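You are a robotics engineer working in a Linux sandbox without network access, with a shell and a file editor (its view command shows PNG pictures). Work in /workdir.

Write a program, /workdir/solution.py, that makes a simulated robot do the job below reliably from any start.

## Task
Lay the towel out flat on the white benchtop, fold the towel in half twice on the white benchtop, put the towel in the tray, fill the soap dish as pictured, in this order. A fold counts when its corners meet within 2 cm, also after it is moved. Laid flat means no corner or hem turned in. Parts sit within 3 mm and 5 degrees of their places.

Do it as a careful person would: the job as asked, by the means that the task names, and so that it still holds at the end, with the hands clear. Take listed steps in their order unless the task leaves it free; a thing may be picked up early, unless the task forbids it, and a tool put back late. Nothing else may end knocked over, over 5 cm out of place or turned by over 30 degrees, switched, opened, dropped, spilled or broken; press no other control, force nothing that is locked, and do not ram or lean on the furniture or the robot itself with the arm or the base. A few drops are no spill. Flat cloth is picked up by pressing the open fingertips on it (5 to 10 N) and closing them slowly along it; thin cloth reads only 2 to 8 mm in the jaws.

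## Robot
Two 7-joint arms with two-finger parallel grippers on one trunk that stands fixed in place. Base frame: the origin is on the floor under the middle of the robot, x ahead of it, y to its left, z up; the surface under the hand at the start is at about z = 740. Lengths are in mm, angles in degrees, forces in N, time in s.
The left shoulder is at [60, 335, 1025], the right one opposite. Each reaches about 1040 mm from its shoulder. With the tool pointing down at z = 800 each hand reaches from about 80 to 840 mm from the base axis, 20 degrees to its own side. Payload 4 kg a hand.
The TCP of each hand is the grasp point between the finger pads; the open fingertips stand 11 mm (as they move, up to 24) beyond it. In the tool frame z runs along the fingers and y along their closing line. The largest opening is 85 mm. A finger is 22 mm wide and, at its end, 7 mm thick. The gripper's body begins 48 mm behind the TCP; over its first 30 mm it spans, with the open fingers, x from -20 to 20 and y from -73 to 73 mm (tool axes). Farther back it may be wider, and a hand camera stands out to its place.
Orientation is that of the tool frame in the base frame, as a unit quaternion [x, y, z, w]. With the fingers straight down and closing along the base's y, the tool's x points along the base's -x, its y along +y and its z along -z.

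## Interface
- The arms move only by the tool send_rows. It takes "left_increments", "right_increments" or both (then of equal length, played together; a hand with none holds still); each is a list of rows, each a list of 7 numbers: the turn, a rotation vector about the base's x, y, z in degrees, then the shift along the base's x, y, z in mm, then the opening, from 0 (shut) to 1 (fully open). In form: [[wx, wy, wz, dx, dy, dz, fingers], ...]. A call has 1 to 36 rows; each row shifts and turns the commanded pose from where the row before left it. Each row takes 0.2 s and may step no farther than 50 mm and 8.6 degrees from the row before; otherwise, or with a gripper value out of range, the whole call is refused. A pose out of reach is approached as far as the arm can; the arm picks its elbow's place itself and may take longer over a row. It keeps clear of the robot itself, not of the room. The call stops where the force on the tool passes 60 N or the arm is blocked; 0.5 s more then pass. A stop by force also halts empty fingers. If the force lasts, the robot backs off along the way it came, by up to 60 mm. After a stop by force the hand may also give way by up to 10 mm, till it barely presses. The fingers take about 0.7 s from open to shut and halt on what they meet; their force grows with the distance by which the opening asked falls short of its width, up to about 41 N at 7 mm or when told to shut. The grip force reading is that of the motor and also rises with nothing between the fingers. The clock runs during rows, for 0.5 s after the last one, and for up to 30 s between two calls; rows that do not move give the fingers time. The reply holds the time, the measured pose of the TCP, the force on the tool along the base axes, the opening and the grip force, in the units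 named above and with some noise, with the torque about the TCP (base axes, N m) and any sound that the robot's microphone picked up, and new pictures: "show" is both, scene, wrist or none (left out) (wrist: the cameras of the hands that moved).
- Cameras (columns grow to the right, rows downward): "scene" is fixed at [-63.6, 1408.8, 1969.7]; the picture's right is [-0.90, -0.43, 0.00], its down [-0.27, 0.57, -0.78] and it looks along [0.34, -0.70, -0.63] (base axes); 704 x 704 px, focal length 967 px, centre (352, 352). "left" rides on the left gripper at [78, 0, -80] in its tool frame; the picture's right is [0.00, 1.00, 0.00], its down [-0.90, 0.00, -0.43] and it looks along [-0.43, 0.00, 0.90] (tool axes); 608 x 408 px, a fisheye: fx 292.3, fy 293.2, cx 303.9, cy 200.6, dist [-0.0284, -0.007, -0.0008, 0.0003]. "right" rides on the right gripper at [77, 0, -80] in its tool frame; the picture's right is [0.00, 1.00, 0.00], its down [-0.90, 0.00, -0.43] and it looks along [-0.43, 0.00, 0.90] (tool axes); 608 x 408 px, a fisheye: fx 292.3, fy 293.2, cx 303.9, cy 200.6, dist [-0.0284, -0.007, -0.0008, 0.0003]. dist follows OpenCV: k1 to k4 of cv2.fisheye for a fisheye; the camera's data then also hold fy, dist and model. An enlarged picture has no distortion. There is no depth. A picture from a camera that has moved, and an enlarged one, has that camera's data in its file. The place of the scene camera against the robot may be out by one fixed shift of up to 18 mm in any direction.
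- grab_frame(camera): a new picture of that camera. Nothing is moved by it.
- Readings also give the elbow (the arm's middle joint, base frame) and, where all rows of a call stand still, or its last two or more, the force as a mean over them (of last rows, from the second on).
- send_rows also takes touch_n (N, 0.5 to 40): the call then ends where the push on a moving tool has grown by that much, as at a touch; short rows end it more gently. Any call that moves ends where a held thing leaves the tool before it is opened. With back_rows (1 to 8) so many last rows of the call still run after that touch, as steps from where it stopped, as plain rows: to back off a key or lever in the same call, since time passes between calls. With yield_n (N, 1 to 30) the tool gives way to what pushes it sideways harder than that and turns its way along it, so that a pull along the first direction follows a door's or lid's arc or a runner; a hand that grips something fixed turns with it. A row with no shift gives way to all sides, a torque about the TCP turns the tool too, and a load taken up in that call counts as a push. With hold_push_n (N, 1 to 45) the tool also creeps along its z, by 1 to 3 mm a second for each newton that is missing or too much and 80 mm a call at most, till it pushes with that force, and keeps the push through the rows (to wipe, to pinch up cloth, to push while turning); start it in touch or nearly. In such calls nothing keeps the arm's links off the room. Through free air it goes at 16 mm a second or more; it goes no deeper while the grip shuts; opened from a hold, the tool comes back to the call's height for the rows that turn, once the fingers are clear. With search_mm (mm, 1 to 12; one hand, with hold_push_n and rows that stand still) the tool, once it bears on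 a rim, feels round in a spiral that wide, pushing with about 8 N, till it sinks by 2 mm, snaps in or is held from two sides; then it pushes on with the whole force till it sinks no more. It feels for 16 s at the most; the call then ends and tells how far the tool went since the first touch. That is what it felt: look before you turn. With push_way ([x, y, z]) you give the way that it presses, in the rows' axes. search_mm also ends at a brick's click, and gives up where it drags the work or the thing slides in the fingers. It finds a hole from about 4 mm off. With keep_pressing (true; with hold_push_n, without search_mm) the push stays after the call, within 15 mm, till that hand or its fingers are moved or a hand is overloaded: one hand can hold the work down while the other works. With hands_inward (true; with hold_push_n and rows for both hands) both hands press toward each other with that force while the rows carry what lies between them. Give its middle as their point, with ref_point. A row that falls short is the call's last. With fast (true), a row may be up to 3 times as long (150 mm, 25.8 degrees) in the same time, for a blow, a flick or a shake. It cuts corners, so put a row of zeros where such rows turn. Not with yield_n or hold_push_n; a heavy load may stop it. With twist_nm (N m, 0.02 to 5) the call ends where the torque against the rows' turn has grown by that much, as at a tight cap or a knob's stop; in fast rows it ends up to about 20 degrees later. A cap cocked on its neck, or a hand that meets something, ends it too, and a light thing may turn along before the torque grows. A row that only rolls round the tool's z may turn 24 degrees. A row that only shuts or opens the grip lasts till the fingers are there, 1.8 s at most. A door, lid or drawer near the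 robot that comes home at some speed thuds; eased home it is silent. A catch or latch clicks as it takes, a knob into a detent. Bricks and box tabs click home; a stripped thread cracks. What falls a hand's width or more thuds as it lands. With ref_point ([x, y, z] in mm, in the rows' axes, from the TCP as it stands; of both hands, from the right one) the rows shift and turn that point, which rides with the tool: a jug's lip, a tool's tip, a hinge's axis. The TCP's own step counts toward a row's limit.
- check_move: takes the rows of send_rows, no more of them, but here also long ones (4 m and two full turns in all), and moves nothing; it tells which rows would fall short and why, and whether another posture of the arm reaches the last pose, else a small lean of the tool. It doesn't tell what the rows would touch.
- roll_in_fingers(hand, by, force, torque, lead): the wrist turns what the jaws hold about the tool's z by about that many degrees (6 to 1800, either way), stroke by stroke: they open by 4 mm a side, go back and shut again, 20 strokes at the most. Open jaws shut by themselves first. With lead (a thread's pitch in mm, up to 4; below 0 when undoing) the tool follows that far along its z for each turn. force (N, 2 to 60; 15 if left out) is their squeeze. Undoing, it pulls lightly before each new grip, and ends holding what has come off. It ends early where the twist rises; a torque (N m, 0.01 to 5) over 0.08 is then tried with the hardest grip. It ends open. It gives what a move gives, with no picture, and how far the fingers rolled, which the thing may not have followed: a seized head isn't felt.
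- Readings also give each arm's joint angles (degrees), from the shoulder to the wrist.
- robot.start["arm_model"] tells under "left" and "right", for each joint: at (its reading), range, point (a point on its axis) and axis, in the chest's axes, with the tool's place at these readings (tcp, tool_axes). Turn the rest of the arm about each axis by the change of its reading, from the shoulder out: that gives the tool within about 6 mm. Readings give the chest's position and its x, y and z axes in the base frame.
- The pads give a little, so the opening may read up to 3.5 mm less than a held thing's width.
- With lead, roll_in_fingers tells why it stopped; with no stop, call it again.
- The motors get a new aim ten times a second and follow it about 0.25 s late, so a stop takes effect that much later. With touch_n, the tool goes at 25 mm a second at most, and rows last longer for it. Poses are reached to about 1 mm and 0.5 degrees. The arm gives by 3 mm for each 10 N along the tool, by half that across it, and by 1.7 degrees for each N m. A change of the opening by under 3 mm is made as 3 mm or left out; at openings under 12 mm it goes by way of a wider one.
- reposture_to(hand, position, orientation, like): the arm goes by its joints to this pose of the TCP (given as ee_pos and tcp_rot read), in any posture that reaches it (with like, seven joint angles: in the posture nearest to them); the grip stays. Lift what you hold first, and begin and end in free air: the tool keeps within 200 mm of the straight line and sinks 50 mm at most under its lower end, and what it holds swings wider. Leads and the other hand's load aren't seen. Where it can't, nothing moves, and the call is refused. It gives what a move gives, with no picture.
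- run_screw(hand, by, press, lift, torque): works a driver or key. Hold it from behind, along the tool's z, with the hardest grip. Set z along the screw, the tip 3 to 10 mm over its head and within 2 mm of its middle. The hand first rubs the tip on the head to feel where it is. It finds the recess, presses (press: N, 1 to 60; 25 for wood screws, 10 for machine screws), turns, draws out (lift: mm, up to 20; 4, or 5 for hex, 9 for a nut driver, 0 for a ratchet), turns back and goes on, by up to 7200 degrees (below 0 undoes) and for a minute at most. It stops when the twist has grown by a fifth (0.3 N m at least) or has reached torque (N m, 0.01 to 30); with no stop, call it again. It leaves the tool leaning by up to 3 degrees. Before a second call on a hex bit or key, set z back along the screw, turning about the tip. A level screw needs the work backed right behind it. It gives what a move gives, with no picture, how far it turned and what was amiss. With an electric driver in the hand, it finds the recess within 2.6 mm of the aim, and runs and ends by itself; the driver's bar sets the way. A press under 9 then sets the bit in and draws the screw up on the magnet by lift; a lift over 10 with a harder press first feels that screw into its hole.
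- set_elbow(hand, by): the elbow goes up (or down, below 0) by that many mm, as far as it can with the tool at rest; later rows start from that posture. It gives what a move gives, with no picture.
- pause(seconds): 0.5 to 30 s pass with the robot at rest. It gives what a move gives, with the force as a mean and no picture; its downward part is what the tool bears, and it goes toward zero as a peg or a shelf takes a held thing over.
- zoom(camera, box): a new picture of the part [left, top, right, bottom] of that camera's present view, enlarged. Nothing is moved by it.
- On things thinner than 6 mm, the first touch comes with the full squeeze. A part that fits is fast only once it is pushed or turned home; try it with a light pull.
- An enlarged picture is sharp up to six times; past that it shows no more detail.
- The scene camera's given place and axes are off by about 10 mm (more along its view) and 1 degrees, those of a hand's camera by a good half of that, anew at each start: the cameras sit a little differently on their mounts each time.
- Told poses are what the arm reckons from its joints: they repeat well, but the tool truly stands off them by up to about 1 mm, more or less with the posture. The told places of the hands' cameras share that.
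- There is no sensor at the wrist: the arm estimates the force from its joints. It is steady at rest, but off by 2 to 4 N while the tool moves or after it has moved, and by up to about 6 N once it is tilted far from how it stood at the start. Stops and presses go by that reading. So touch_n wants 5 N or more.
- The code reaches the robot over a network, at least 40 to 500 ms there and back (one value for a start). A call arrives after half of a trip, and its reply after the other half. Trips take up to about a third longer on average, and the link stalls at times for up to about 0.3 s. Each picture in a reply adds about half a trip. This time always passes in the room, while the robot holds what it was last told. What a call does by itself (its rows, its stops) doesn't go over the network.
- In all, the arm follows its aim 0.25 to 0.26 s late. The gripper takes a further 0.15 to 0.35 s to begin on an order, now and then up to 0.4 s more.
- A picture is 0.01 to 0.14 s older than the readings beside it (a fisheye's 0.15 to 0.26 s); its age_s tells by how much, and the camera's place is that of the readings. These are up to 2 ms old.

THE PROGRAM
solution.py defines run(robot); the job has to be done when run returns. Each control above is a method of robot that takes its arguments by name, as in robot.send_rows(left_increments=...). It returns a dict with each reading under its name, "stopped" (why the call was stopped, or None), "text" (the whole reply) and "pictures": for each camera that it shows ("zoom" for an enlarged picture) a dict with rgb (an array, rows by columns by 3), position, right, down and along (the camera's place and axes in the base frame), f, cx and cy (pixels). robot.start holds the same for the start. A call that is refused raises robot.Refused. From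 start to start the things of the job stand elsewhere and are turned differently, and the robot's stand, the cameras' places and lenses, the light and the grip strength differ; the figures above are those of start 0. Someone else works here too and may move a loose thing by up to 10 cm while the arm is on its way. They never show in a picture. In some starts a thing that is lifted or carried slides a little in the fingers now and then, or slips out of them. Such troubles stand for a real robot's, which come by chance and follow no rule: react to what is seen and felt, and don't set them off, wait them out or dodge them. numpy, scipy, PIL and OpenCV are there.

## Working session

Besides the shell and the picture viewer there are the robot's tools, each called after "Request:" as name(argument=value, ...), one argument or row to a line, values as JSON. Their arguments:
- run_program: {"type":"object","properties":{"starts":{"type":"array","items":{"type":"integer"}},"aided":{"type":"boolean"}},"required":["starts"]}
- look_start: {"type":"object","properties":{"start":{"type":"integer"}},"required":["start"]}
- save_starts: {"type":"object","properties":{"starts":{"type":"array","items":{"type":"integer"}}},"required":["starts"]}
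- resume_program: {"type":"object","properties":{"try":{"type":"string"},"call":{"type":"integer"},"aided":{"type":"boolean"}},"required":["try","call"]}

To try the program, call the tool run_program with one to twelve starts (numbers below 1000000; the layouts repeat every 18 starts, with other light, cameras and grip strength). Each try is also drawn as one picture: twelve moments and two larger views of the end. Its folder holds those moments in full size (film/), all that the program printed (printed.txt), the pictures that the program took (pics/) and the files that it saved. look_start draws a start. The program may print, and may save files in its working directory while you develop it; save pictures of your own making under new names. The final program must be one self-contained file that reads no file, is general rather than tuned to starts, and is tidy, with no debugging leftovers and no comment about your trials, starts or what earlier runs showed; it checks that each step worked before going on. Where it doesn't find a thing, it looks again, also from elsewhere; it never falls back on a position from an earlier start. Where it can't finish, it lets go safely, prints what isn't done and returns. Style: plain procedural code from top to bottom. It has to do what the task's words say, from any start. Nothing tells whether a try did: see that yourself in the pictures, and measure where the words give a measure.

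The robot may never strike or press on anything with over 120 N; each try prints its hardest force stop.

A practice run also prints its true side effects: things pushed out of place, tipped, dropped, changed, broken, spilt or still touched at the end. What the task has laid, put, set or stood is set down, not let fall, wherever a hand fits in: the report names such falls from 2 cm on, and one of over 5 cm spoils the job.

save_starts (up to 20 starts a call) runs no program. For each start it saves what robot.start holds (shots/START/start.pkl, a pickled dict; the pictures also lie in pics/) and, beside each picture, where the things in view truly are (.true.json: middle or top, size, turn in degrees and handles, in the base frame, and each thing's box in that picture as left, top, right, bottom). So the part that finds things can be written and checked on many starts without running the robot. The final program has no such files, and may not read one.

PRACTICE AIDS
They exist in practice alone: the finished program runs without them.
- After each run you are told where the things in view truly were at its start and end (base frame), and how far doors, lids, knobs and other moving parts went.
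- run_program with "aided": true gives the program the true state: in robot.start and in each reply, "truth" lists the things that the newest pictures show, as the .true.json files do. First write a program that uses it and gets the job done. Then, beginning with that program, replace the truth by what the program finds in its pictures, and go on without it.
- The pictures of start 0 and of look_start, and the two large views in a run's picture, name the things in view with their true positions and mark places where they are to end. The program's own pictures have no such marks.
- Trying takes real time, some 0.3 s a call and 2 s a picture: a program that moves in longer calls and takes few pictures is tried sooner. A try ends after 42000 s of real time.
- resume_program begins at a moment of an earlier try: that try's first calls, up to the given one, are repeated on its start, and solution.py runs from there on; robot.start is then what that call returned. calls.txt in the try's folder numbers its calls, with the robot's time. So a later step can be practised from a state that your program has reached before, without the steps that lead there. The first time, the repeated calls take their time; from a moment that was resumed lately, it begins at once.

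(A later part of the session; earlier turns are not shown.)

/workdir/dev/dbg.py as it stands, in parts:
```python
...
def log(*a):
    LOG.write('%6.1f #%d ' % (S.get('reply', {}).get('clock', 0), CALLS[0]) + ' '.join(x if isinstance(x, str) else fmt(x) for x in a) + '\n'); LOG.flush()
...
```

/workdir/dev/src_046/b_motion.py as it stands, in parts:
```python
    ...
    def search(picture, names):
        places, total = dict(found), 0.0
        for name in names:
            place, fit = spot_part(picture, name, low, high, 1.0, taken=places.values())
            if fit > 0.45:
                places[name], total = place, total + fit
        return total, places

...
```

View /workdir/view/m.png

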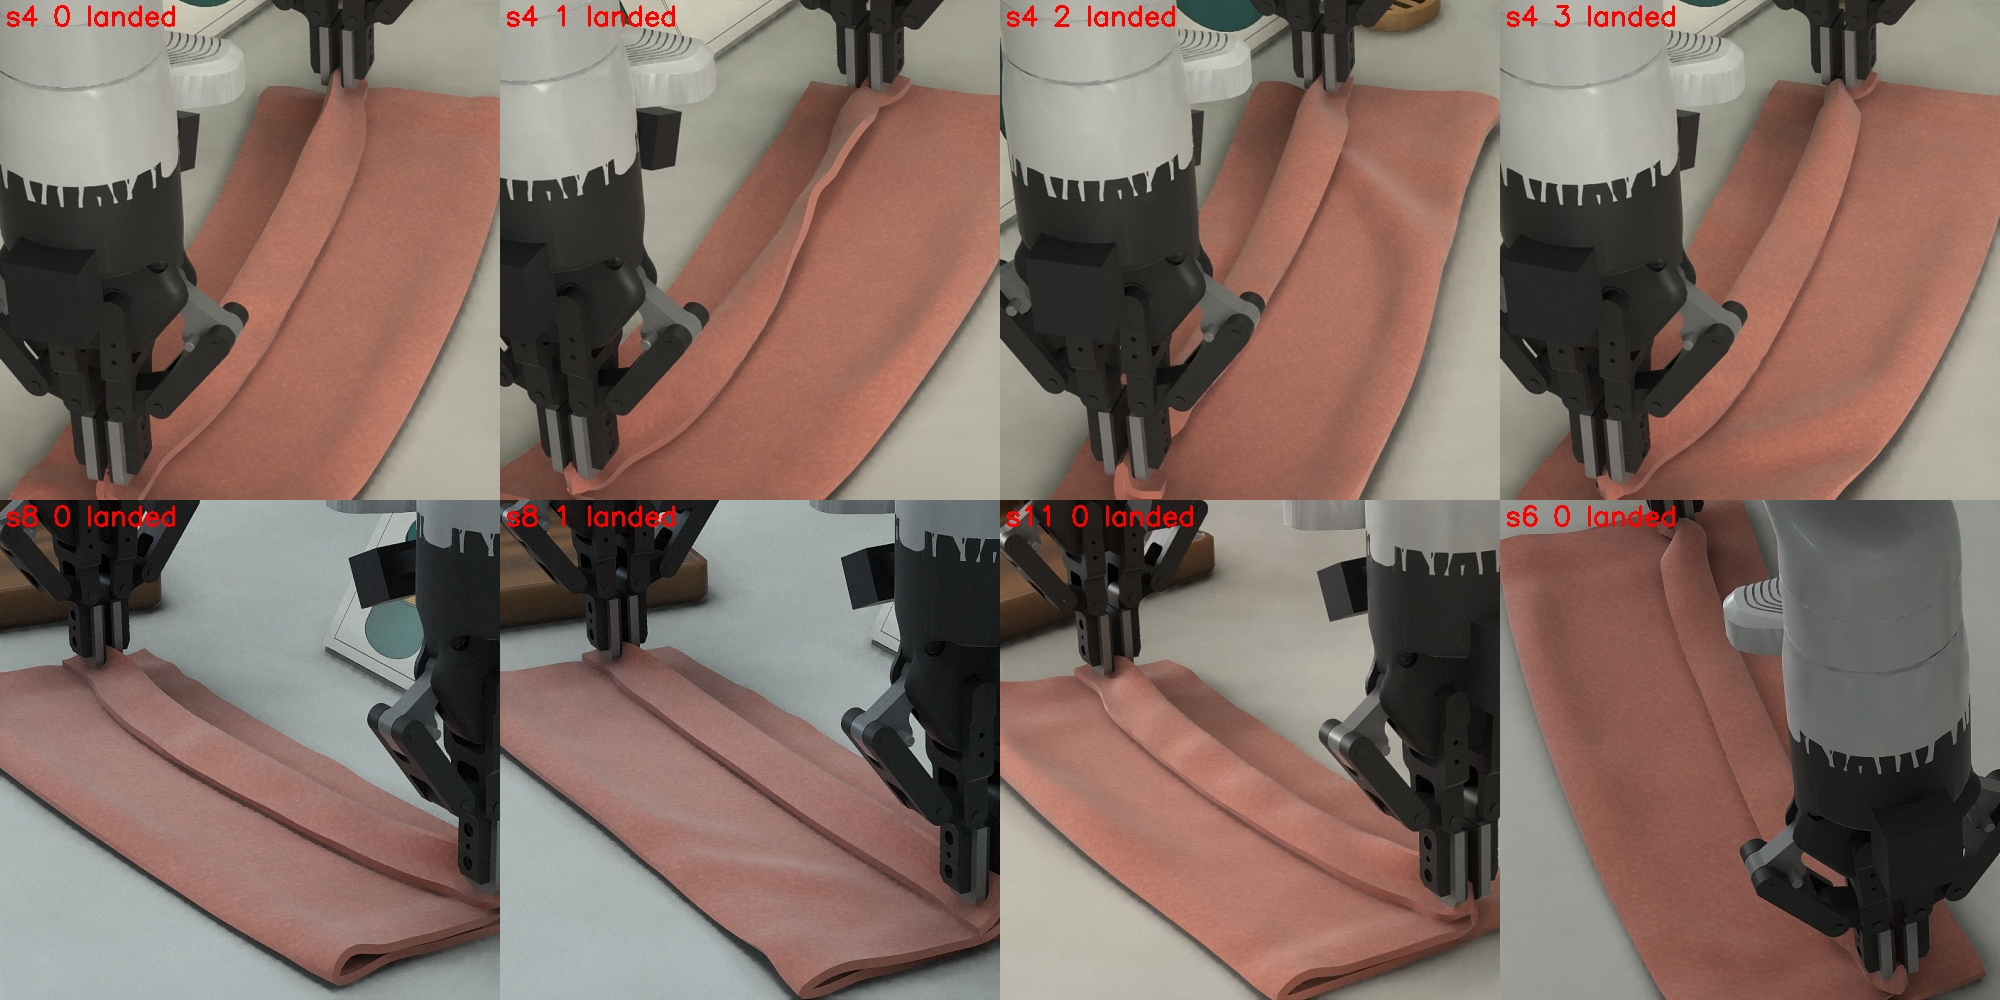

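```bash
cd /workdir && grep -H "STOP\|!!" runs/046_*/log.txt | sed 's/runs.046_start//; s/.log.txt//' | cut -c1-330; grep -A3 "insert_part (loofah)" runs/046_start33/log.txt runs/046_start19/log.txt | grep pick_part | cut -c1-200
```

```text
18:  65.7 #24 STOP stopped in row 7 (right hand): the held thing left the tool; the commanded pose is now the measured one
18:  69.6 #25 !! put_part_down Mishap('the dish is not in the fingers') L(330,580,340) w85.2 F(-1,-1,3) R(690,-353,37.6) w65.6 F(0,0,1) (-56.1,8.5,-15.5,89.4,2.40,82.6,40.5) (1.10,57.2,7.3,61.1,-6.8,62.3,-53.7)
18: 820.1 #274 STOP stopped in row 5 (right hand): the held thing left the tool; the commanded pose is now the measured one
18: 822.4 #274 !! carry Mishap('the left hand did not get there: stopped in row 5 (right hand): the held thing left the tool; the commanded pose is now the measured one') L(694,163,319) w5.2 F(-1,0,3) R(693,-289,318) w0.0 F(0,-1,0) (11.9,38.9,-12.5,46.5,13.2,81.4,-0.30) (5.4,33.9,2.50,54.8,-0.40,76.6,-35.3)
18:1419.7 #480 STOP stopped in row 6 (right hand): the held thing left the tool; the commanded pose is now the measured one
18:1467.5 #503 !! insert_part Mishap('the soap did not go into the dish') L(659,414,321) w82.8 F(0,0,2) R(699,-226,48.5) w48.0 F(-1,0,2) (9.9,33.8,38.3,61.5,-25.2,78.7,23.7) (4.3,59.2,-12.2,54.9,11.3,66.8,44.7)
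19: 663.3 #262 STOP stopped in row 7 (right hand): the held thing left the tool; the commanded pose is now the measured one
19: 666.8 #263 !! insert_part Mishap('the loofah is not in the fingers') L(647,267,321) w82.8 F(0,0,1) R(472,-433,83.9) w45.6 F(0,1,0) (15.6,29.1,16.0,64.9,-7.5,73.7,-0.90) (-0.40,30.8,19.6,108,-14.6,42.9,27.9)
19: 683.8 #274 STOP stopped in row 6 (right hand): the held thing left the tool; the commanded pose is now the measured one
19: 689.1 #276 STOP stopped in row 6 (right hand): the held thing left the tool; the commanded pose is now the measured one
19: 692.5 #277 !! insert_part Mishap('the loofah is not in the fingers') L(647,266,321) w82.8 F(0,0,1) R(472,-449,84.4) w46.4 F(0,1,0) (15.6,29.2,16.0,64.9,-7.5,73.7,-0.90) (-2.10,31.2,20.2,108,-15.2,43.3,30.6)
19: 712.8 #288 !! pick_part Mishap('the loofah is not in the fingers') L(647,267,321) w82.8 F(0,-1,1) R(473,-473,4.5) w43.1 F(-1,0,4) (15.6,29.2,16.0,64.9,-7.5,73.7,-0.90) (-7.7,41.1,16.9,109,-20.4,33.0,38.0)
20: 109.7 #51 STOP stopped in row 5 (right hand): the held thing left the tool; the commanded pose is now the measured one
20: 112.9 #52 !! put_part_down Mishap('the lid is not in the fingers') L(330,580,340) w85.2 F(1,1,1) R(668,-242,77.1) w13.6 F(0,0,0) (-56.6,8.4,-15.8,89.5,2.10,82.4,41.0) (17.0,52.3,19.3,64.1,-16.5,66.0,-72.8)
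20: 476.7 #197 STOP stopped in row 6 (right hand): the held thing left the tool; the commanded pose is now the measured one
20: 480.0 #198 !! insert_part Mishap('the grid is not in the fingers') L(511,332,322) w85.2 F(0,0,2) R(453,-459,85.4) w54.5 F(-1,0,0) (6.6,9.5,8.3,92.6,-1.70,64.7,2.00) (0.50,30.8,26.5,110,-19.3,43.4,37.1)
21: 445.8 #175 !! pinch Mishap('the left hand does not hold the towel') L(604,86.9,22.7) w0.0 F(0,-5,7) R(330,-580,339) w85.2 F(1,0,0) (32.4,51.6,15.0,76.9,-14.1,49.9,-10.7) (-26.2,7.3,19.3,90.8,-2.20,82.1,45.8)
23:  86.6 #41 !! pick_part Mishap('the soap is not in the fingers') L(330,580,340) w85.2 F(0,0,0) R(430,-199,7.2) w44.5 F(-1,-1,1) (-55.5,8.3,-14.6,89.5,1.90,82.4,40.6) (27.6,37.1,11.7,117,-15.5,26.8,-4.1)
24: 610.8 #211 !! pick_part Mishap('the grid is not in the fingers') L(628,350,323) w85.3 F(2,0,1) R(618,-443,4.5) w54.0 F(0,0,0) (11.7,26.4,23.9,70.2,-12.9,72.6,11.0) (2.60,54.2,26.5,79.8,-27.3,52.3,1.20)
26:  74.8 #32 !! pick_part Mishap('the lid is not in the fingers') L(330,580,340) w85.3 F(0,0,0) R(655,-348,15.5) w13.6 F(0,-1,0) (-57.1,8.5,-16.4,89.4,2.20,82.5,40.5) (2.40,54.0,8.2,71.7,-7.8,55.0,-23.1)
26: 261.2 #107 STOP stopped in row 10 (right hand): the held thing left the tool; the commanded pose is now the measured one
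26: 263.9 #107 !! carry Mishap('the right hand does not hold the towel') L(274,116,316) w7.5 F(0,0,0) R(274,-235,315) w0.0 F(0,-1,0) (12.7,0.20,-31.7,99.9,0.10,80.1,-39.6) (6.5,-10.5,-13.4,109,-2.40,81.1,-27.2)
26:1016.4 #369 !! carry Mishap('the left hand does not hold the towel') L(743,160,274) w0.0 F(0,0,0) R(743,-279,274) w3.2 F(0,0,0) (12.2,42.3,-10.9,49.9,14.6,69.7,17.9) (-6.7,40.5,-27.3,56.6,23.5,67.3,-53.1)
26:1302.3 #474 !! pinch Mishap('the left hand does not hold the towel') L(476,219,10.6) w0.0 F(0,-2,7) R(330,-579,340) w85.3 F(0,0,0) (23.6,39.3,13.1,110,-15.9,32.8,50.0) (-41.0,7.6,2.10,90.1,-0.30,82.4,43.5)
26:1337.1 #489 STOP stopped in row 13 (left hand): the held thing left the tool; the commanded pose is now the measured one
26:1340.5 #489 !! carry Mishap('the left hand did not get there: stopped in row 13 (left hand): the held thing left the tool; the commanded pose is now the measured one') L(537,3.5,404) w0.0 F(1,0,0) R(330,-580,341) w85.3 F(0,0,0) (17.8,28.9,-32.8,51.9,16.7,87.7,-13.0) (-57.0,8.5,-16.5,89.3,2.30,82.7,40.6)
26:1617.3 #600 STOP stopped in row 6 (right hand): the held thing left the tool; the commanded pose is now the measured one
27: 510.7 #222 STOP stopped in row 6 (right hand): the held thing left the tool; the commanded pose is now the measured one
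29:  60.7 #23 !! pick_part Mishap('the dish is not in the fingers') L(330,580,340) w85.1 F(1,0,-1) R(647,-149,23.7) w65.7 F(-1,-1,0) (-54.9,8.3,-14.0,89.5,2.00,82.5,40.9) (24.1,56.3,15.1,67.1,-14.7,58.3,-68.0)
29: 480.7 #200 STOP stopped in row 6 (right hand): the held thing left the tool; the commanded pose is now the measured one
29: 522.7 #223 !! insert_part Mishap('the soap did not go into the dish') L(561,414,322) w85.1 F(1,0,0) R(647,-148,48.2) w47.1 F(-2,0,3) (1.20,17.9,17.7,82.1,-9.4,68.7,17.5) (13.3,54.2,-8.1,65.4,7.6,60.7,38.2)
33:  74.6 #32 !! pick_part Mishap('the lid is not in the fingers') L(330,580,340) w85.3 F(0,0,1) R(574,-288,15.8) w13.9 F(0,0,0) (-54.9,8.4,-13.8,89.4,1.80,82.6,41.2) (11.3,45.5,10.8,92.1,-11.0,43.0,4.5)
33: 924.3 #347 !! pinch Mishap('the left hand does not hold the towel') L(479,215,4.5) w0.0 F(-1,0,11) R(331,-580,340) w85.3 F(0,0,0) (30.2,41.3,21.9,109,-25.6,34.1,-9.4) (-19.3,7.8,27.8,90.6,-3.8,82.5,47.6)
33: 993.1 #371 STOP stopped in row 17 (right hand): the held thing left the tool; the commanded pose is now the measured one
33: 997.8 #371 !! carry Mishap('the right hand does not hold the towel') L(404,269,10.0) w3.7 F(0,0,4) R(402,-184,7.2) w0.0 F(1,0,1) (-9.1,36.8,-26.4,124,37.7,26.5,-3.2) (4.3,38.8,-26.1,120,34.9,28.8,-83.0)
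33:1458.5 #540 !! pick_part Mishap('the grid is not in the fingers') L(330,580,340) w85.3 F(0,0,0) R(423,-305,11.5) w49.3 F(0,2,19) (-62.1,8.8,-22.7,89.4,3.4,82.4,39.3) (-8.6,36.3,-18.0,122,27.5,25.2,-30.9)
33:1482.3 #552 !! insert_part Mishap('the grid is not in the fingers') L(330,580,340) w85.3 F(0,1,0) R(300,-371,85.2) w54.4 F(0,0,0) (-62.0,8.8,-22.7,89.4,3.4,82.5,39.3) (-38.5,16.8,-34.3,138,19.8,28.8,-11.9)
33:1525.8 #580 STOP stopped in row 6 (right hand): the held thing left the tool; the commanded pose is now the measured one
33:1529.1 #581 !! insert_part Mishap('the loofah is not in the fingers') L(330,580,340) w85.3 F(1,1,0) R(451,-350,83.9) w45.9 F(0,-1,0) (-62.0,8.8,-22.6,89.4,3.4,82.4,39.3) (-29.3,32.9,-37.1,113,28.3,43.7,-24.2)
33:1546.0 #592 STOP stopped in row 6 (right hand): the held thing left the tool; the commanded pose is now the measured one
33:1550.2 #594 STOP stopped in row 5 (right hand): the held thing left the tool; the commanded pose is now the measured one
33:1553.3 #595 !! insert_part Mishap('the loofah is not in the fingers') L(330,580,340) w85.3 F(1,1,0) R(458,-350,84.8) w45.9 F(1,1,0) (-62.0,8.8,-22.6,89.4,3.4,82.4,39.3) (-31.1,34.2,-40.5,112,31.7,44.7,-27.5)
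33:1570.3 #606 STOP stopped in row 6 (right hand): the held thing left the tool; the commanded pose is now the measured one
33:1574.6 #608 STOP stopped in row 6 (right hand): the held thing left the tool; the commanded pose is now the measured one
33:1577.8 #609 !! insert_part Mishap('the right hand did not get there: stopped in row 6 (right hand): the held thing left the tool; the commanded pose is now the measured one') L(330,580,340) w85.3 F(0,1,0) R(452,-351,83.7) w47.6 F(0,0,0) (-62.0,8.8,-22.6,89.4,3.4,82.4,39.3) (-34.0,35.6,-44.6,112,34.5,46.1,-30.2)
33:1601.8 #622 STOP stopped in row 6 (right hand): the held thing left the tool; the commanded pose is now the measured one
33:1605.9 #624 STOP stopped in row 6 (right hand): the held thing left the tool; the commanded pose is now the measured one
33:1609.3 #625 !! insert_part Mishap('the loofah is not in the fingers') L(330,580,340) w85.3 F(1,2,1) R(447,-339,83.5) w45.6 F(0,0,1) (-61.9,8.8,-22.5,89.4,3.4,82.4,39.3) (-34.4,36.2,-47.9,113,37.3,46.8,-34.9)
33:1625.8 #636 STOP stopped in row 6 (right hand): the held thing left the tool; the commanded pose is now the measured one
33:1631.0 #637 !! pick_part Mishap('the loofah is not in the fingers') L(330,580,340) w85.3 F(1,1,1) R(475,-333,4.3) w46.2 F(0,-1,1) (-61.9,8.8,-22.5,89.4,3.4,82.4,39.3) (-27.3,47.2,-40.6,112,48.8,39.9,-44.4)
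33:1653.0 #648 !! pick_part Mishap('the loofah is not in the fingers') L(330,580,340) w85.3 F(0,2,0) R(475,-334,4.7) w45.6 F(0,0,1) (-61.9,8.8,-22.5,89.4,3.4,82.4,39.3) (-28.7,47.9,-42.5,112,50.0,40.8,-44.6)
35: 797.2 #325 !! fold_across Mishap('the left hand did not get there: out of reach') L(429,-307,85.9) w52.1 F(-1,-1,-1) R(547,-289,97.9) w52.1 F(-1,-2,0) (73.8,63.2,13.2,43.3,11.6,65.4,-72.9) (13.4,43.8,24.8,82.3,-25.2,70.3,18.6)
35:1018.9 #407 STOP stopped in row 3 (right hand): the held thing left the tool; the commanded pose is now the measured one
35:1020.1 #407 !! carry Mishap('the left hand did not get there: stopped in row 3 (right hand): the held thing left the tool; the commanded pose is now the measured one') L(538,-91.0,84.5) w4.0 F(0,1,0) R(411,-312,87.8) w0.0 F(-2,0,0) (23.0,57.0,-39.4,62.9,32.7,65.8,-17.0) (-39.4,33.9,-52.6,119,31.9,43.2,-39.6)
35:1455.0 #578 !! pick_part Mishap('the dish is not in the fingers') L(330,580,340) w85.1 F(-2,0,-1) R(553,-522,22.4) w64.7 F(0,-1,1) (-2.40,9.5,48.9,90.7,-7.1,83.6,51.8) (-32.4,48.8,-18.9,87.6,19.5,46.8,6.2)
runs/046_start33/log.txt-1525.8 #579 pick_part (loofah,(379,-372)) -> 180 L(330,580,340) w85.3 F(1,1,0) R(473,-346,4.4) w50.3 F(1,0,1)
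runs/046_start33/log.txt-1550.2 #593 pick_part (loofah,(379,-372)) -> 180 L(330,580,340) w85.3 F(0,1,0) R(476,-347,4.6) w50.0 F(0,-1,0)
runs/046_start33/log.txt-1574.6 #607 pick_part (loofah,(379,-371)) -> 180 L(330,580,340) w85.3 F(0,1,0) R(474,-348,4.1) w50.0 F(-1,0,1)
runs/046_start33/log.txt-1605.9 #623 pick_part (loofah,(379,-371)) -> 180 L(330,580,340) w85.3 F(1,1,0) R(475,-333,4.1) w49.6 F(1,0,1)
runs/046_start33/log.txt-1631.0 #637 !! pick_part Mishap('the loofah is not in the fingers') L(330,580,340) w85.3 F(1,1,1) R(475,-333,4.3) w46.2 F(0,-1,1) (-61.9,8.8,-22.5,89.4,3.4,82.4,39.3) (-27.3,4
runs/046_start33/log.txt-1653.0 #648 !! pick_part Mishap('the loofah is not in the fingers') L(330,580,340) w85.3 F(0,2,0) R(475,-334,4.7) w45.6 F(0,0,1) (-61.9,8.8,-22.5,89.4,3.4,82.4,39.3) (-28.7,47
runs/046_start19/log.txt- 663.3 #261 pick_part (loofah,(550,-418)) -> 180 L(647,267,321) w82.8 F(0,0,1) R(474,-479,4.4) w48.5 F(0,1,0)
runs/046_start19/log.txt- 689.1 #275 pick_part (loofah,(551,-416)) -> 180 L(647,267,321) w82.8 F(0,-1,1) R(471,-472,4.4) w50.7 F(0,0,0)
runs/046_start19/log.txt- 712.8 #288 !! pick_part Mishap('the loofah is not in the fingers') L(647,267,321) w82.8 F(0,-1,1) R(473,-473,4.5) w43.1 F(-1,0,4) (15.6,29.2,16.0,64.9,-7.5,73.7,-0.90) (-7.7,
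runs/046_start19/log.txt- 732.5 #299 pick_part (loofah,(551,-416)) -> 180 L(647,266,321) w82.8 F(0,-1,2) R(473,-473,4.5) w47.7 F(0,0,3)
```

```bash
cd /workdir && cat > dev/spr.py <<'E'
import sys,re,glob,numpy as np
def corners(l): return np.array(eval(re.search(r'(\(\(.*?\)\))',l.split('true')[-1]).group(1)),float)
for run in sys.argv[1:]:
  for d in sorted(glob.glob('runs/%s*'%run)):
    L=open(d+'/log.txt').read().split('\n'); out=[]
    for i,l in enumerate(L):
        if 'SPREAD' not in l: continue
        v=[x for x in L[:i] if 'VIEW' in x][-1]; C=corners(v); n=re.search(r'VIEW (\d+)',v).group(1)
        if np.ptp(C[:,1])>200:
            o=np.argsort(C[:,1]); C=C[o[2:] if '(1.00,1.00)' in L[i+1] else o[:2]]; k='L' if '(1.00,1.00)' in L[i+1] else 'R'
        else: k='T' if C[:,2].min()>747 and 'lies_folded' in L[i+2] else 'S'
        t=max(np.linalg.norm(a[:2]-b[:2]) for a in C for b in C); e=float(l.split()[-1])
        out.append('%s%s %.0f/%.0f%s'%(k,n,e,t,'!' if abs(e-t)>4 else ''))
    print(d[14:],'  '.join(out))
E
python dev/spr.py 046
```

```text
18 L16 22/21  L32 11/10  R33 6/4  S35 17/14  S37 16/14  T39 13/11
19 L14 17/16  R15 3/7!  S17 13/13  S19 12/11  T21 16/16
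20 L8 17/13  R9 4/6  S11 13/14  S13 13/14  T15 10/18!
21 L8 9/5  R9 6/4  S11 23/21  L25 15/12  R26 4/8!  S28 7/20!  S30 6/19!  T32 11/16!
22 L31 21/18  L38 22/18!
23 L6 16/17  R7 6/5  S9 13/11  S11 11/10  T13 16/14
24 L10 16/15  R11 7/4  S13 11/11  S15 10/9  T17 13/10
26 L32 18/15  R33 3/4  S35 15/14
27 L8 15/13  R9 2/4  S11 14/12  S13 13/12  T15 17/26!
29 L6 12/13  R7 4/1  S9 11/11  S11 11/9  T13 10/11
33 L19 13/9  R20 5/5  S22 15/13  S24 16/13  T26 20/15!  L44 19/17
35 L7 21/19  L15 16/14  R16 4/2  S18 10/11  S20 13/11  T22 20/18  L31 11/10  R32 3/2  S34 22/21  L51 16/13  R52 4/5  S54 18/18  S56 18/18  T58 20/21
```

```bash
cd /workdir; ls; wc -l src/*.py dev/*.py; cat dev/build.sh
```

```text
dev
pics
runs
shots
solution.py
src
start0
view
   338 src/a_vision.py
   282 src/b_motion.py
   241 src/c_parts.py
   561 src/d_towel.py
    47 src/e_run.py
   208 dev/base.py
    24 dev/chk.py
    10 dev/chk2.py
    20 dev/corn.py
    14 dev/crop.py
   374 dev/d_towel_013.py
   387 dev/d_towel_026.py
    85 dev/dbg.py
    18 dev/e1.py
    18 dev/e2.py
    36 dev/e3.py
    32 dev/e4.py
    37 dev/e5.py
     5 dev/ed.py
     8 dev/ex.py
     6 dev/exm.py
    20 dev/f1.py
    15 dev/folds.py
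    17 dev/geo.py
     5 dev/lay.py
    19 dev/links.py
    53 dev/mock.py
    19 dev/mock2.py
    11 dev/mock4.py
    17 dev/mont.py
    16 dev/pics.py
    10 dev/reach2.py
    12 dev/sheet.py
    14 dev/spr.py
    11 dev/st.py
     4 dev/st11.py
    26 dev/stage.py
    11 dev/state.py
    27 dev/story.py
     8 dev/t1.py
    11 dev/t2.py
    12 dev/t3.py
    51 dev/topc.py
    14 dev/v1.py
    34 dev/v2.py
    17 dev/v3.py
    32 dev/v4.py
    18 dev/v5.py
    12 dev/v6.py
    27 dev/v7.py
    13 dev/v8.py
    25 dev/x1.py
    24 dev/x2.py
    44 dev/x3.py
    40 dev/x3b.py
    31 dev/x4.py
    20 dev/x4b.py
    25 dev/x5.py
    14 dev/x5b.py
    33 dev/x6.py
    22 dev/x6b.py
    26 dev/x7.py
    15 dev/x7b.py
    28 dev/x8.py
    17 dev/x8b.py
    20 dev/x9.py
     9 dev/x9b.py
  3700 total
cat src/a_vision.py src/b_motion.py src/c_parts.py src/d_towel.py src/e_run.py ${1:+dev/dbg.py dev/$1.py} > solution.py
python -m pyflakes solution.py 2>/dev/null || python -c "import ast;ast.parse(open('solution.py').read())"
```

```bash
cd /workdir; cat src/a_vision.py
```

```text
"""Lay the towel flat, fold it twice, put it in the tray, then fill the soap dish.

Lengths are in mm and angles in degrees, in the base frame. A "tip" is the lowest point of
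the shut fingers. The right hand's camera does the measuring; the left one checks the tray.
"""
from contextlib import suppress

import cv2
import numpy as np
from scipy.optimize import least_squares
from scipy.spatial.transform import Rotation

BENCH = 740.0
SHORT, LONG, DIAGONAL = 300.0, 400.0, 500.0
PINCH, INSET = 36.0, 14.0  # The opening for pinching a corner, and how far inside the hem.
# A pinched hem turns over as it lands, so the fingers stop short of where it is to lie.
SHORT_OF = {'first': {'left': 47.0, 'right': 42.0}, 'second': {'left': 41.0, 'right': 35.0}}
SHEAR = 8.0  # The first fold is laid this far aside: the outer layer of the second has the longer way round.
LEAD = {'left': 0.0, 'right': 8.0}  # How far a wrist leans the way of the second fold by its end.
MEET = 19.0  # How far apart the corners of a fold may be seen.
ROUNDS = 50
DOWN = [0, 0, -1]
HANDS = ('left', 'right')
SIDE = {'left': 1, 'right': -1}
SHOULDER = {'left': np.array([60.0, 335, 1025]), 'right': np.array([60.0, -335, 1025])}
# Of each part: radius and height of the rim that it shows from above, its tint against the bench,
# the width that is gripped, how far the jaws squeeze it and how high their tips stand on it,
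# how far it enters the dish's mouth before it is let go, and how high its foot sits in the dish.
PARTS = {
    'soap': dict(radius=24.0, height=16, rim=15.0, tint=(0.36, 1.05), grip=48, squeeze=4, hold=7.0, enters=7.0, seat=27),
    'grid': dict(radius=29.0, height=12, rim=12.0, tint=(0.27, 0.42), grip=58, squeeze=4, hold=5.5, enters=5.5, seat=5),
    'loofah': dict(radius=27.2, height=10, rim=8.0, tint=(0.0, 0.16), grip=52, squeeze=6, hold=4.5, enters=4.0, seat=17),
    'dish': dict(radius=35.0, height=50, rim=50.0, tint=(-0.55, -0.05), grip=70, squeeze=5, hold=25.0),
    'lid': dict(radius=35.0, height=29, rim=8.0, tint=(-0.55, -0.05), grip=20, squeeze=6, hold=16.0, enters=5.0, seat=45),
}
FILLING = ('grid', 'loofah', 'soap', 'lid')

# What the program knows: the robot, its last reply, the openings asked, the camera's correction.
S = {}


class Mishap(Exception):
    """A move or a grip went wrong; the step may be tried again."""


class GiveUp(Exception):
    """A step cannot be finished."""


# ---------------------------------------------------------------- geometry

def vec(*values):
    return np.array(values, float)


def length(v):
    return float(np.linalg.norm(v))


def unit(v):
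    return np.asarray(v, float) / max(length(v), 1e-9)


def heading(v):
    return float(np.degrees(np.arctan2(v[1], v[0])))


def along(angle):
    return vec(np.cos(np.radians(angle)), np.sin(np.radians(angle)))


def across(v):
    return vec(-v[1], v[0])


def wrap(angle, period=360):
    return (angle + period / 2) % period - period / 2


# ---------------------------------------------------------------- pictures

def project(picture, points, mount=None):
    """Pixels of base-frame points; mount is the camera's shift and turn in the tool frame."""
    mount = S['mount'][picture['hand']] if mount is None else mount
    tool = picture['tool']
    axes = np.array([picture['right'], picture['down'], picture['along']], float)
    axes = Rotation.from_rotvec(tool.apply(mount[3:]), degrees=True).apply(axes)
    rays = (np.asarray(points, float) - picture['position'] - tool.apply(mount[:3])) @ axes.T
    x, y, z = np.moveaxis(rays, -1, 0)
    if 'dist' in picture:
        radius = np.hypot(x, y) + 1e-9
        theta = np.arctan2(radius, z)
        scale = theta * (1 + sum(k * theta ** (2 * i + 2) for i, k in enumerate(picture['dist']))) / radius
    else:
        scale = 1 / np.maximum(z, 1e-3)
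    return np.stack([picture['cx'] + picture['f'] * scale * x,
                     picture['cy'] + picture.get('fy', picture['f']) * scale * y], -1)


def sample(picture, points):
    """Redness, yellowness (both against the bench) and brightness at a grid of points; nan if unseen."""
    pixels = project(picture, points).astype(np.float32)
    rgb = cv2.remap(picture['rgb'].astype(np.float32), pixels[..., 0], pixels[..., 1], cv2.INTER_LINEAR,
                    borderValue=(np.nan,) * 3)
    red, green, blue = np.moveaxis(np.log(rgb + 10), -1, 0)
    white = S['white'][picture['hand']]
    return np.stack([red - green - white[0], green - blue - white[1], green], -1).astype(np.float32)


def plan_view(picture, low, high, height, step):
    """The picture seen from above on a level plane: rows run along x, columns along y."""
    x, y = np.meshgrid(np.arange(low[0], high[0], step), np.arange(low[1], high[1], step), indexing='ij')
    return sample(picture, np.stack([x, y, np.full_like(x, BENCH + height, float)], -1))


def learn_white(picture, low, high):
    """Take the colour of the bench, which fills most of this box, as white for the picture's camera."""
    S['white'][picture['hand']] += np.nanmedian(plan_view(picture, low, high, 0, 4.0)[..., :2], axis=(0, 1))


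def slopes(view, blur):
    smooth = cv2.GaussianBlur(view, (0, 0), blur) * np.float32([1.5, 1.5, 1])
    return [np.nan_to_num(np.gradient(smooth, axis=k)) for k in (0, 1)]


def biggest_outline(mask, low, step):
    """Outline of the mask's biggest patch as base-frame points, or None."""
    mask = cv2.morphologyEx(mask.astype(np.uint8), cv2.MORPH_OPEN, np.ones((3, 3), np.uint8))
    outlines = cv2.findContours(mask, cv2.RETR_EXTERNAL, cv2.CHAIN_APPROX_NONE)[0]
    if not outlines:
        return None
    return (max(outlines, key=cv2.contourArea)[:, 0, ::-1] * step + np.asarray(low)).astype(np.float32)


def cloth_mask(view):
    return (view[..., 0] > 0.21) & (view[..., 1] < 0.36 * view[..., 0] + 0.02) & (view[..., 1] > -0.08)


def wood_mask(view):
    return (view[..., 0] > 0.12) & (view[..., 1] > 0.36 * view[..., 0] + 0.02)


def ring_fit(view, radius, step):
    """For each place, the share of a circle round it that runs along an edge."""
    gx, gy = slopes(view, 1.0)
    power = (gx ** 2 + gy ** 2).sum(-1)
    power = 0.6 * power + 0.4 * cv2.dilate(power, np.ones((7, 7), np.uint8)) + 0.008 ** 2
    reach = int(radius / step) + 4
    x, y = np.mgrid[-reach:reach + 1, -reach:reach + 1]
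    ring = np.exp(-0.5 * (np.hypot(x, y) - radius / step) ** 2)
    ring /= ring.sum()
    angle = 2 * np.arctan2(y, x)
    return (cv2.filter2D((gx ** 2 - gy ** 2).sum(-1) / power, -1, ring * np.cos(angle))
            + cv2.filter2D(2 * (gx * gy).sum(-1) / power, -1, ring * np.sin(angle)))


def disc_mean(image, radius, hole):
    reach = int(radius)
    x, y = np.mgrid[-reach:reach + 1, -reach:reach + 1]
    disc = ((hole <= np.hypot(x, y)) & (np.hypot(x, y) <= radius)).astype(np.float32)
    return cv2.filter2D(np.nan_to_num(image), -1, disc / disc.sum())


def spot_part(picture, name, low, high, step, lift=0.0, taken=()):
    """The likeliest place of a part within a box, and how well it fits there (up to about 1)."""
    part = PARTS[name]
    low, high = np.asarray(low) - 45, np.asarray(high) + 45
    view = plan_view(picture, low, high, part['rim'] + lift, step)
    fit = ring_fit(view, part['radius'], step)
    if name == 'dish':
        fit = 0.55 * (fit + ring_fit(view, part['radius'] - 4.5, step))
    if name == 'lid':
        fit = 0.75 * fit + 0.35 * ring_fit(plan_view(picture, low, high, 28 + lift, step), 10, step)
    tint = disc_mean(view[..., :2], (part['radius'] - 1) / step, 30 / step if name == 'dish' else 0)
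    own = vec(*part['tint'])
    share = tint @ own / (own @ own)
    off = np.abs(tint @ across(unit(own)))
    weakest = 0.15 if name in ('dish', 'lid') else 0.45
    fit = fit * np.clip(share / weakest, 0, 1) * np.clip(3.2 - share, 0, 1)
    fit = fit * np.clip(2 - off / (0.05 + 0.22 * length(own)), 0, 1)
    for place in taken:
        cv2.circle(fit, tuple(int(i) for i in ((place - low) / step)[::-1]), int(40 / step), 0, -1)
    margin = int(45 / step)
    fit = fit[margin:-margin, margin:-margin]
    best = np.unravel_index(fit.argmax(), fit.shape)
    return low + (np.array(best) + margin) * step, float(fit[best])


def fit_rim(picture, name, centre, lift=0.0):
    """The middle of a part to a fraction of a mm, from its outline along 90 spokes."""
    part = PARTS[name]
    spokes = np.array([along(a) for a in range(0, 360, 4)])
    soft = name == 'loofah'
    terms = np.c_[spokes, np.ones(90), soft * np.array([along(2 * a) for a in range(0, 360, 4)])]
    for width in (4.0, 3.0) if soft else (3.0, 1.5):
        radii = part['radius'] + np.arange(-width, width + 0.01, 0.1)
        wall_seen = spokes @ (picture['position'][:2] - centre) > part['radius']
        heights = BENCH + lift + np.where(wall_seen & (name != 'dish'), 1, part['rim'])
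        points = np.zeros((len(spokes), len(radii), 3))
        points[..., :2] = centre + spokes[:, None] * radii[:, None]
        points[..., 2] = heights[:, None]
        view = cv2.GaussianBlur(sample(picture, points), (0, 0), 2.5, sigmaY=0.7)
        weights = (0, 1, 0) if name == 'soap' else (1.5, 1.5, 1)
        edges = np.nan_to_num(np.linalg.norm(np.gradient(view, axis=1) * weights, axis=-1))
        found = radii[edges.argmax(1)] - part['radius']
        fit = least_squares(lambda p: terms @ p - found, np.zeros(5), loss='cauchy', f_scale=0.25 + 0.25 * soft)
        centre = centre + fit.x[:2]
    return centre, float(np.mean(np.abs(fit.fun) < 0.6 + 0.4 * soft))


def first_line(view, start, least):
    """Going down from row start, the first row along which a straight edge crosses most of the view."""
    slope = cv2.blur(slopes(view, 0.8)[0], (31, 1))
    crest = np.linalg.norm(slope - cv2.blur(slope, (1, 15)), axis=-1)
    share = np.clip(crest / 0.012, 0, 1).mean(1)
    hits = [row for row in range(min(start, len(share) - 1), 6, -1) if share[row] > least]
    if not hits:
        return None
    return hits[0] - 6 + int(np.linalg.norm(slope, axis=-1).mean(1)[hits[0] - 6:hits[0] + 1].argmax())


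def find_tray(picture, low, high):
    """Middle of the tray and heading of its long side, or None."""
    view = cv2.blur(plan_view(picture, low, high, 24, 2.0), (3, 3))
    wood = cv2.morphologyEx(wood_mask(view).astype(np.uint8), cv2.MORPH_OPEN, np.ones((5, 5), np.uint8))
    outline = biggest_outline(cv2.morphologyEx(wood, cv2.MORPH_CLOSE, np.ones((9, 9), np.uint8)), low, 2.0)
    if outline is None:
        return None
    centre, size, angle = cv2.minAreaRect(outline)
    if not (205 < min(size) < 255 and 255 < max(size) < 305):
        return None
    return vec(*centre), wrap(angle + (90 if size[1] > size[0] else 0), 180)


def fit_mount(sights, guess):
    """The camera's shift and turn on the hand that make all sights of the soap agree."""
    def misses(p):
        soap = vec(p[6], p[7], BENCH + 8)
        errors = [(project(picture, soap, p[:6]) - pixel) * length(soap - picture['position']) / picture['f'] / 0.3
                  for picture, pixel in sights]
        return np.r_[np.ravel(errors), p[:3] / 5, p[3:6] / 0.5]
    fit = least_squares(misses, np.r_[np.zeros(6), guess])
    return fit.x[:6], 0.3 * float(np.abs(fit.fun[:-6]).max())


def fit_leg(points):
    """A straight line through points that run away from a corner: its middle, way and worst miss."""
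    middle = points.mean(0)
    way = np.linalg.svd(points - middle)[2][0]
    way = way * np.sign(way @ (points[-1] - points[0]))
    return middle, way, float(np.abs((points - middle) @ across(way)).max())


def find_corners(outline, creases, low):
    """Tips of the outline. 'sure' tells how much each looks like a bare corner of the towel."""
    steps = np.r_[0, np.cumsum(np.linalg.norm(np.diff(outline, axis=0), axis=1))]
    line = np.stack([np.interp(np.arange(steps[-1]), steps, outline[:, k]) for k in (0, 1)], -1)
    line = sum(np.roll(line, k, 0) for k in range(-2, 3)) / 5
    back, ahead = np.roll(line, 18, 0) - line, np.roll(line, -18, 0) - line
    angles = np.abs(wrap(np.degrees(np.arctan2(*back.T[::-1]) - np.arctan2(*ahead.T[::-1]))))
    corners = []
    for i in np.argsort(angles):
        if angles[i] > 130 and corners:
            break
        if angles[i] > angles.take(range(i - 20, i + 21), mode='wrap').min():
            continue
        if cv2.pointPolygonTest(outline, tuple(map(float, line[i] + (back[i] + ahead[i]) / 2)), False) < 0:
            continue
        legs = [fit_leg(line.take(i + sign * np.arange(7, 42), 0, mode='wrap')) for sign in (1, -1)]
        (p, u, miss_u), (q, v, miss_v) = legs
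        angle = np.degrees(np.arccos(np.clip(u @ v, -1, 1)))
        point = p + u * ((q - p) @ across(v)) / (u @ across(v)) if 50 < angle < 130 else line[i]
        wedge = np.array([line[i] + a * u + b * v for a in range(7, 48, 2) for b in range(7, 48, 2) if min(a, b) < 36])
        cells = np.clip((wedge - low).astype(int), 0, np.array(creases.shape) - 1)
        flaws = vec((angle - 90) / 16, max(miss_u, miss_v) / 3.5, length(point - line[i]) / 8,
                    np.percentile(creases[cells[:, 0], cells[:, 1]], 97) / 0.07)
        corners.append(dict(point=point if length(point - line[i]) < 6 else line[i], legs=(u, v),
                            inward=unit(u + v), sure=float(np.exp(-flaws @ flaws)),
                            square=abs(angle - 90) < 24 and length(point - line[i]) < 7))
    return corners


def edge_share(towel, a, b):
    """How much of the way from a to b runs along a visible edge: a hem that nothing lies over."""
    way = unit(b - a)
    points = a + np.linspace(40, 290, 64)[:, None, None] * way + np.arange(-14, 15)[:, None] * across(way)
    cells = np.clip((points - towel['low']).astype(int), 0, np.array(towel['edges'].shape) - 1)
    return float(np.clip(towel['edges'][cells[..., 0], cells[..., 1]].max(1) / 0.04, 0, 1).mean())


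def fit_rectangle(outline):
    """The outline's bounding rectangle: middle, way of its long side, size, and its widest gap to the cloth."""
    box = cv2.boxPoints(cv2.minAreaRect(outline)).astype(float)
    sides = sorted((box[1] - box[0], box[2] - box[1]), key=length)
    rim = [box[k] + (box[k - 1] - box[k]) * t for k in range(4) for t in np.arange(0, 1, 0.05)]
    gap = max(-cv2.pointPolygonTest(outline, tuple(map(float, p)), True) for p in rim)
    return dict(middle=box.mean(0), way=unit(sides[1]), size=vec(length(sides[0]), length(sides[1])), gap=gap)


def filled(outline, low, shape):
    return cv2.fillPoly(np.zeros(shape, np.uint8), [(outline - low)[:, ::-1].astype(np.int32)], 1)


def sharp_slopes(light, blur):
    """Slopes of the brightness, without its soft shading."""
    return np.stack(np.gradient(cv2.GaussianBlur(light, (0, 0), 1.0) - cv2.GaussianBlur(light, (0, 0), blur)), -1)


def hem_depth(towel):
    """How far inside the towel's outline a hem or a sharp crease still shows."""
    depth = cv2.distanceTransform(filled(towel['outline'], towel['low'], towel['light'].shape), cv2.DIST_L2, 5)
    lines = np.linalg.norm(sharp_slopes(towel['light'], 3.0), axis=-1)
    shown = depth[lines > max(0.033, 4.2 * np.median(lines[depth > 10]))]
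    return float(np.sort(np.r_[np.zeros(60), shown])[-60])


def corner_spread(towel, corner, u, v):
    """How far apart the layers end at a corner whose sides run out along u and v.

    The outer layers show as tips of the outline, the top one as the innermost pair of edges that brighten inward.
    """
    near = towel['outline'][np.linalg.norm(towel['outline'] - corner, axis=1) < 45]
    if not len(near):
        return 45.0
    tips = [near[(near @ way).argmax()] for way in (2.5 * u + v, u + v, u + 2.5 * v)]
    inside = filled(towel['outline'], towel['low'], towel['light'].shape)
    rim = 0.07 * np.stack(np.gradient(cv2.GaussianBlur(inside.astype(np.float32), (0, 0), 1.0)), -1)
    edges = np.where(cv2.erode(inside, np.ones((7, 7), np.uint8))[..., None], sharp_slopes(towel['light'], 4.0), rim)
    places = np.array([tips[1] - a * u - b * v for a in range(-8, 36) for b in range(-8, 36)])

    def edge_from_places(way, inward):
        cells = (places[:, None] + np.arange(3, 40, 2)[:, None] * way - towel['low']).astype(np.float32)
        return np.clip(cv2.remap(edges, cells[..., 1], cells[..., 0], cv2.INTER_LINEAR) @ inward, -0.012, 0.019).mean(1)

    fit = np.min([np.max([edge_from_places(slant * b - a, -b) for slant in np.linspace(-0.36, 0.36, 13)], 0)
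                  for a, b in ((u, v), (v, u))], 0)
    top = min(places[fit >= min(0.012, fit.max())], key=lambda place: place @ (u + v)) + 2 * (u + v)
    return max(length(a - b) for a in tips + [top] for b in tips)
```

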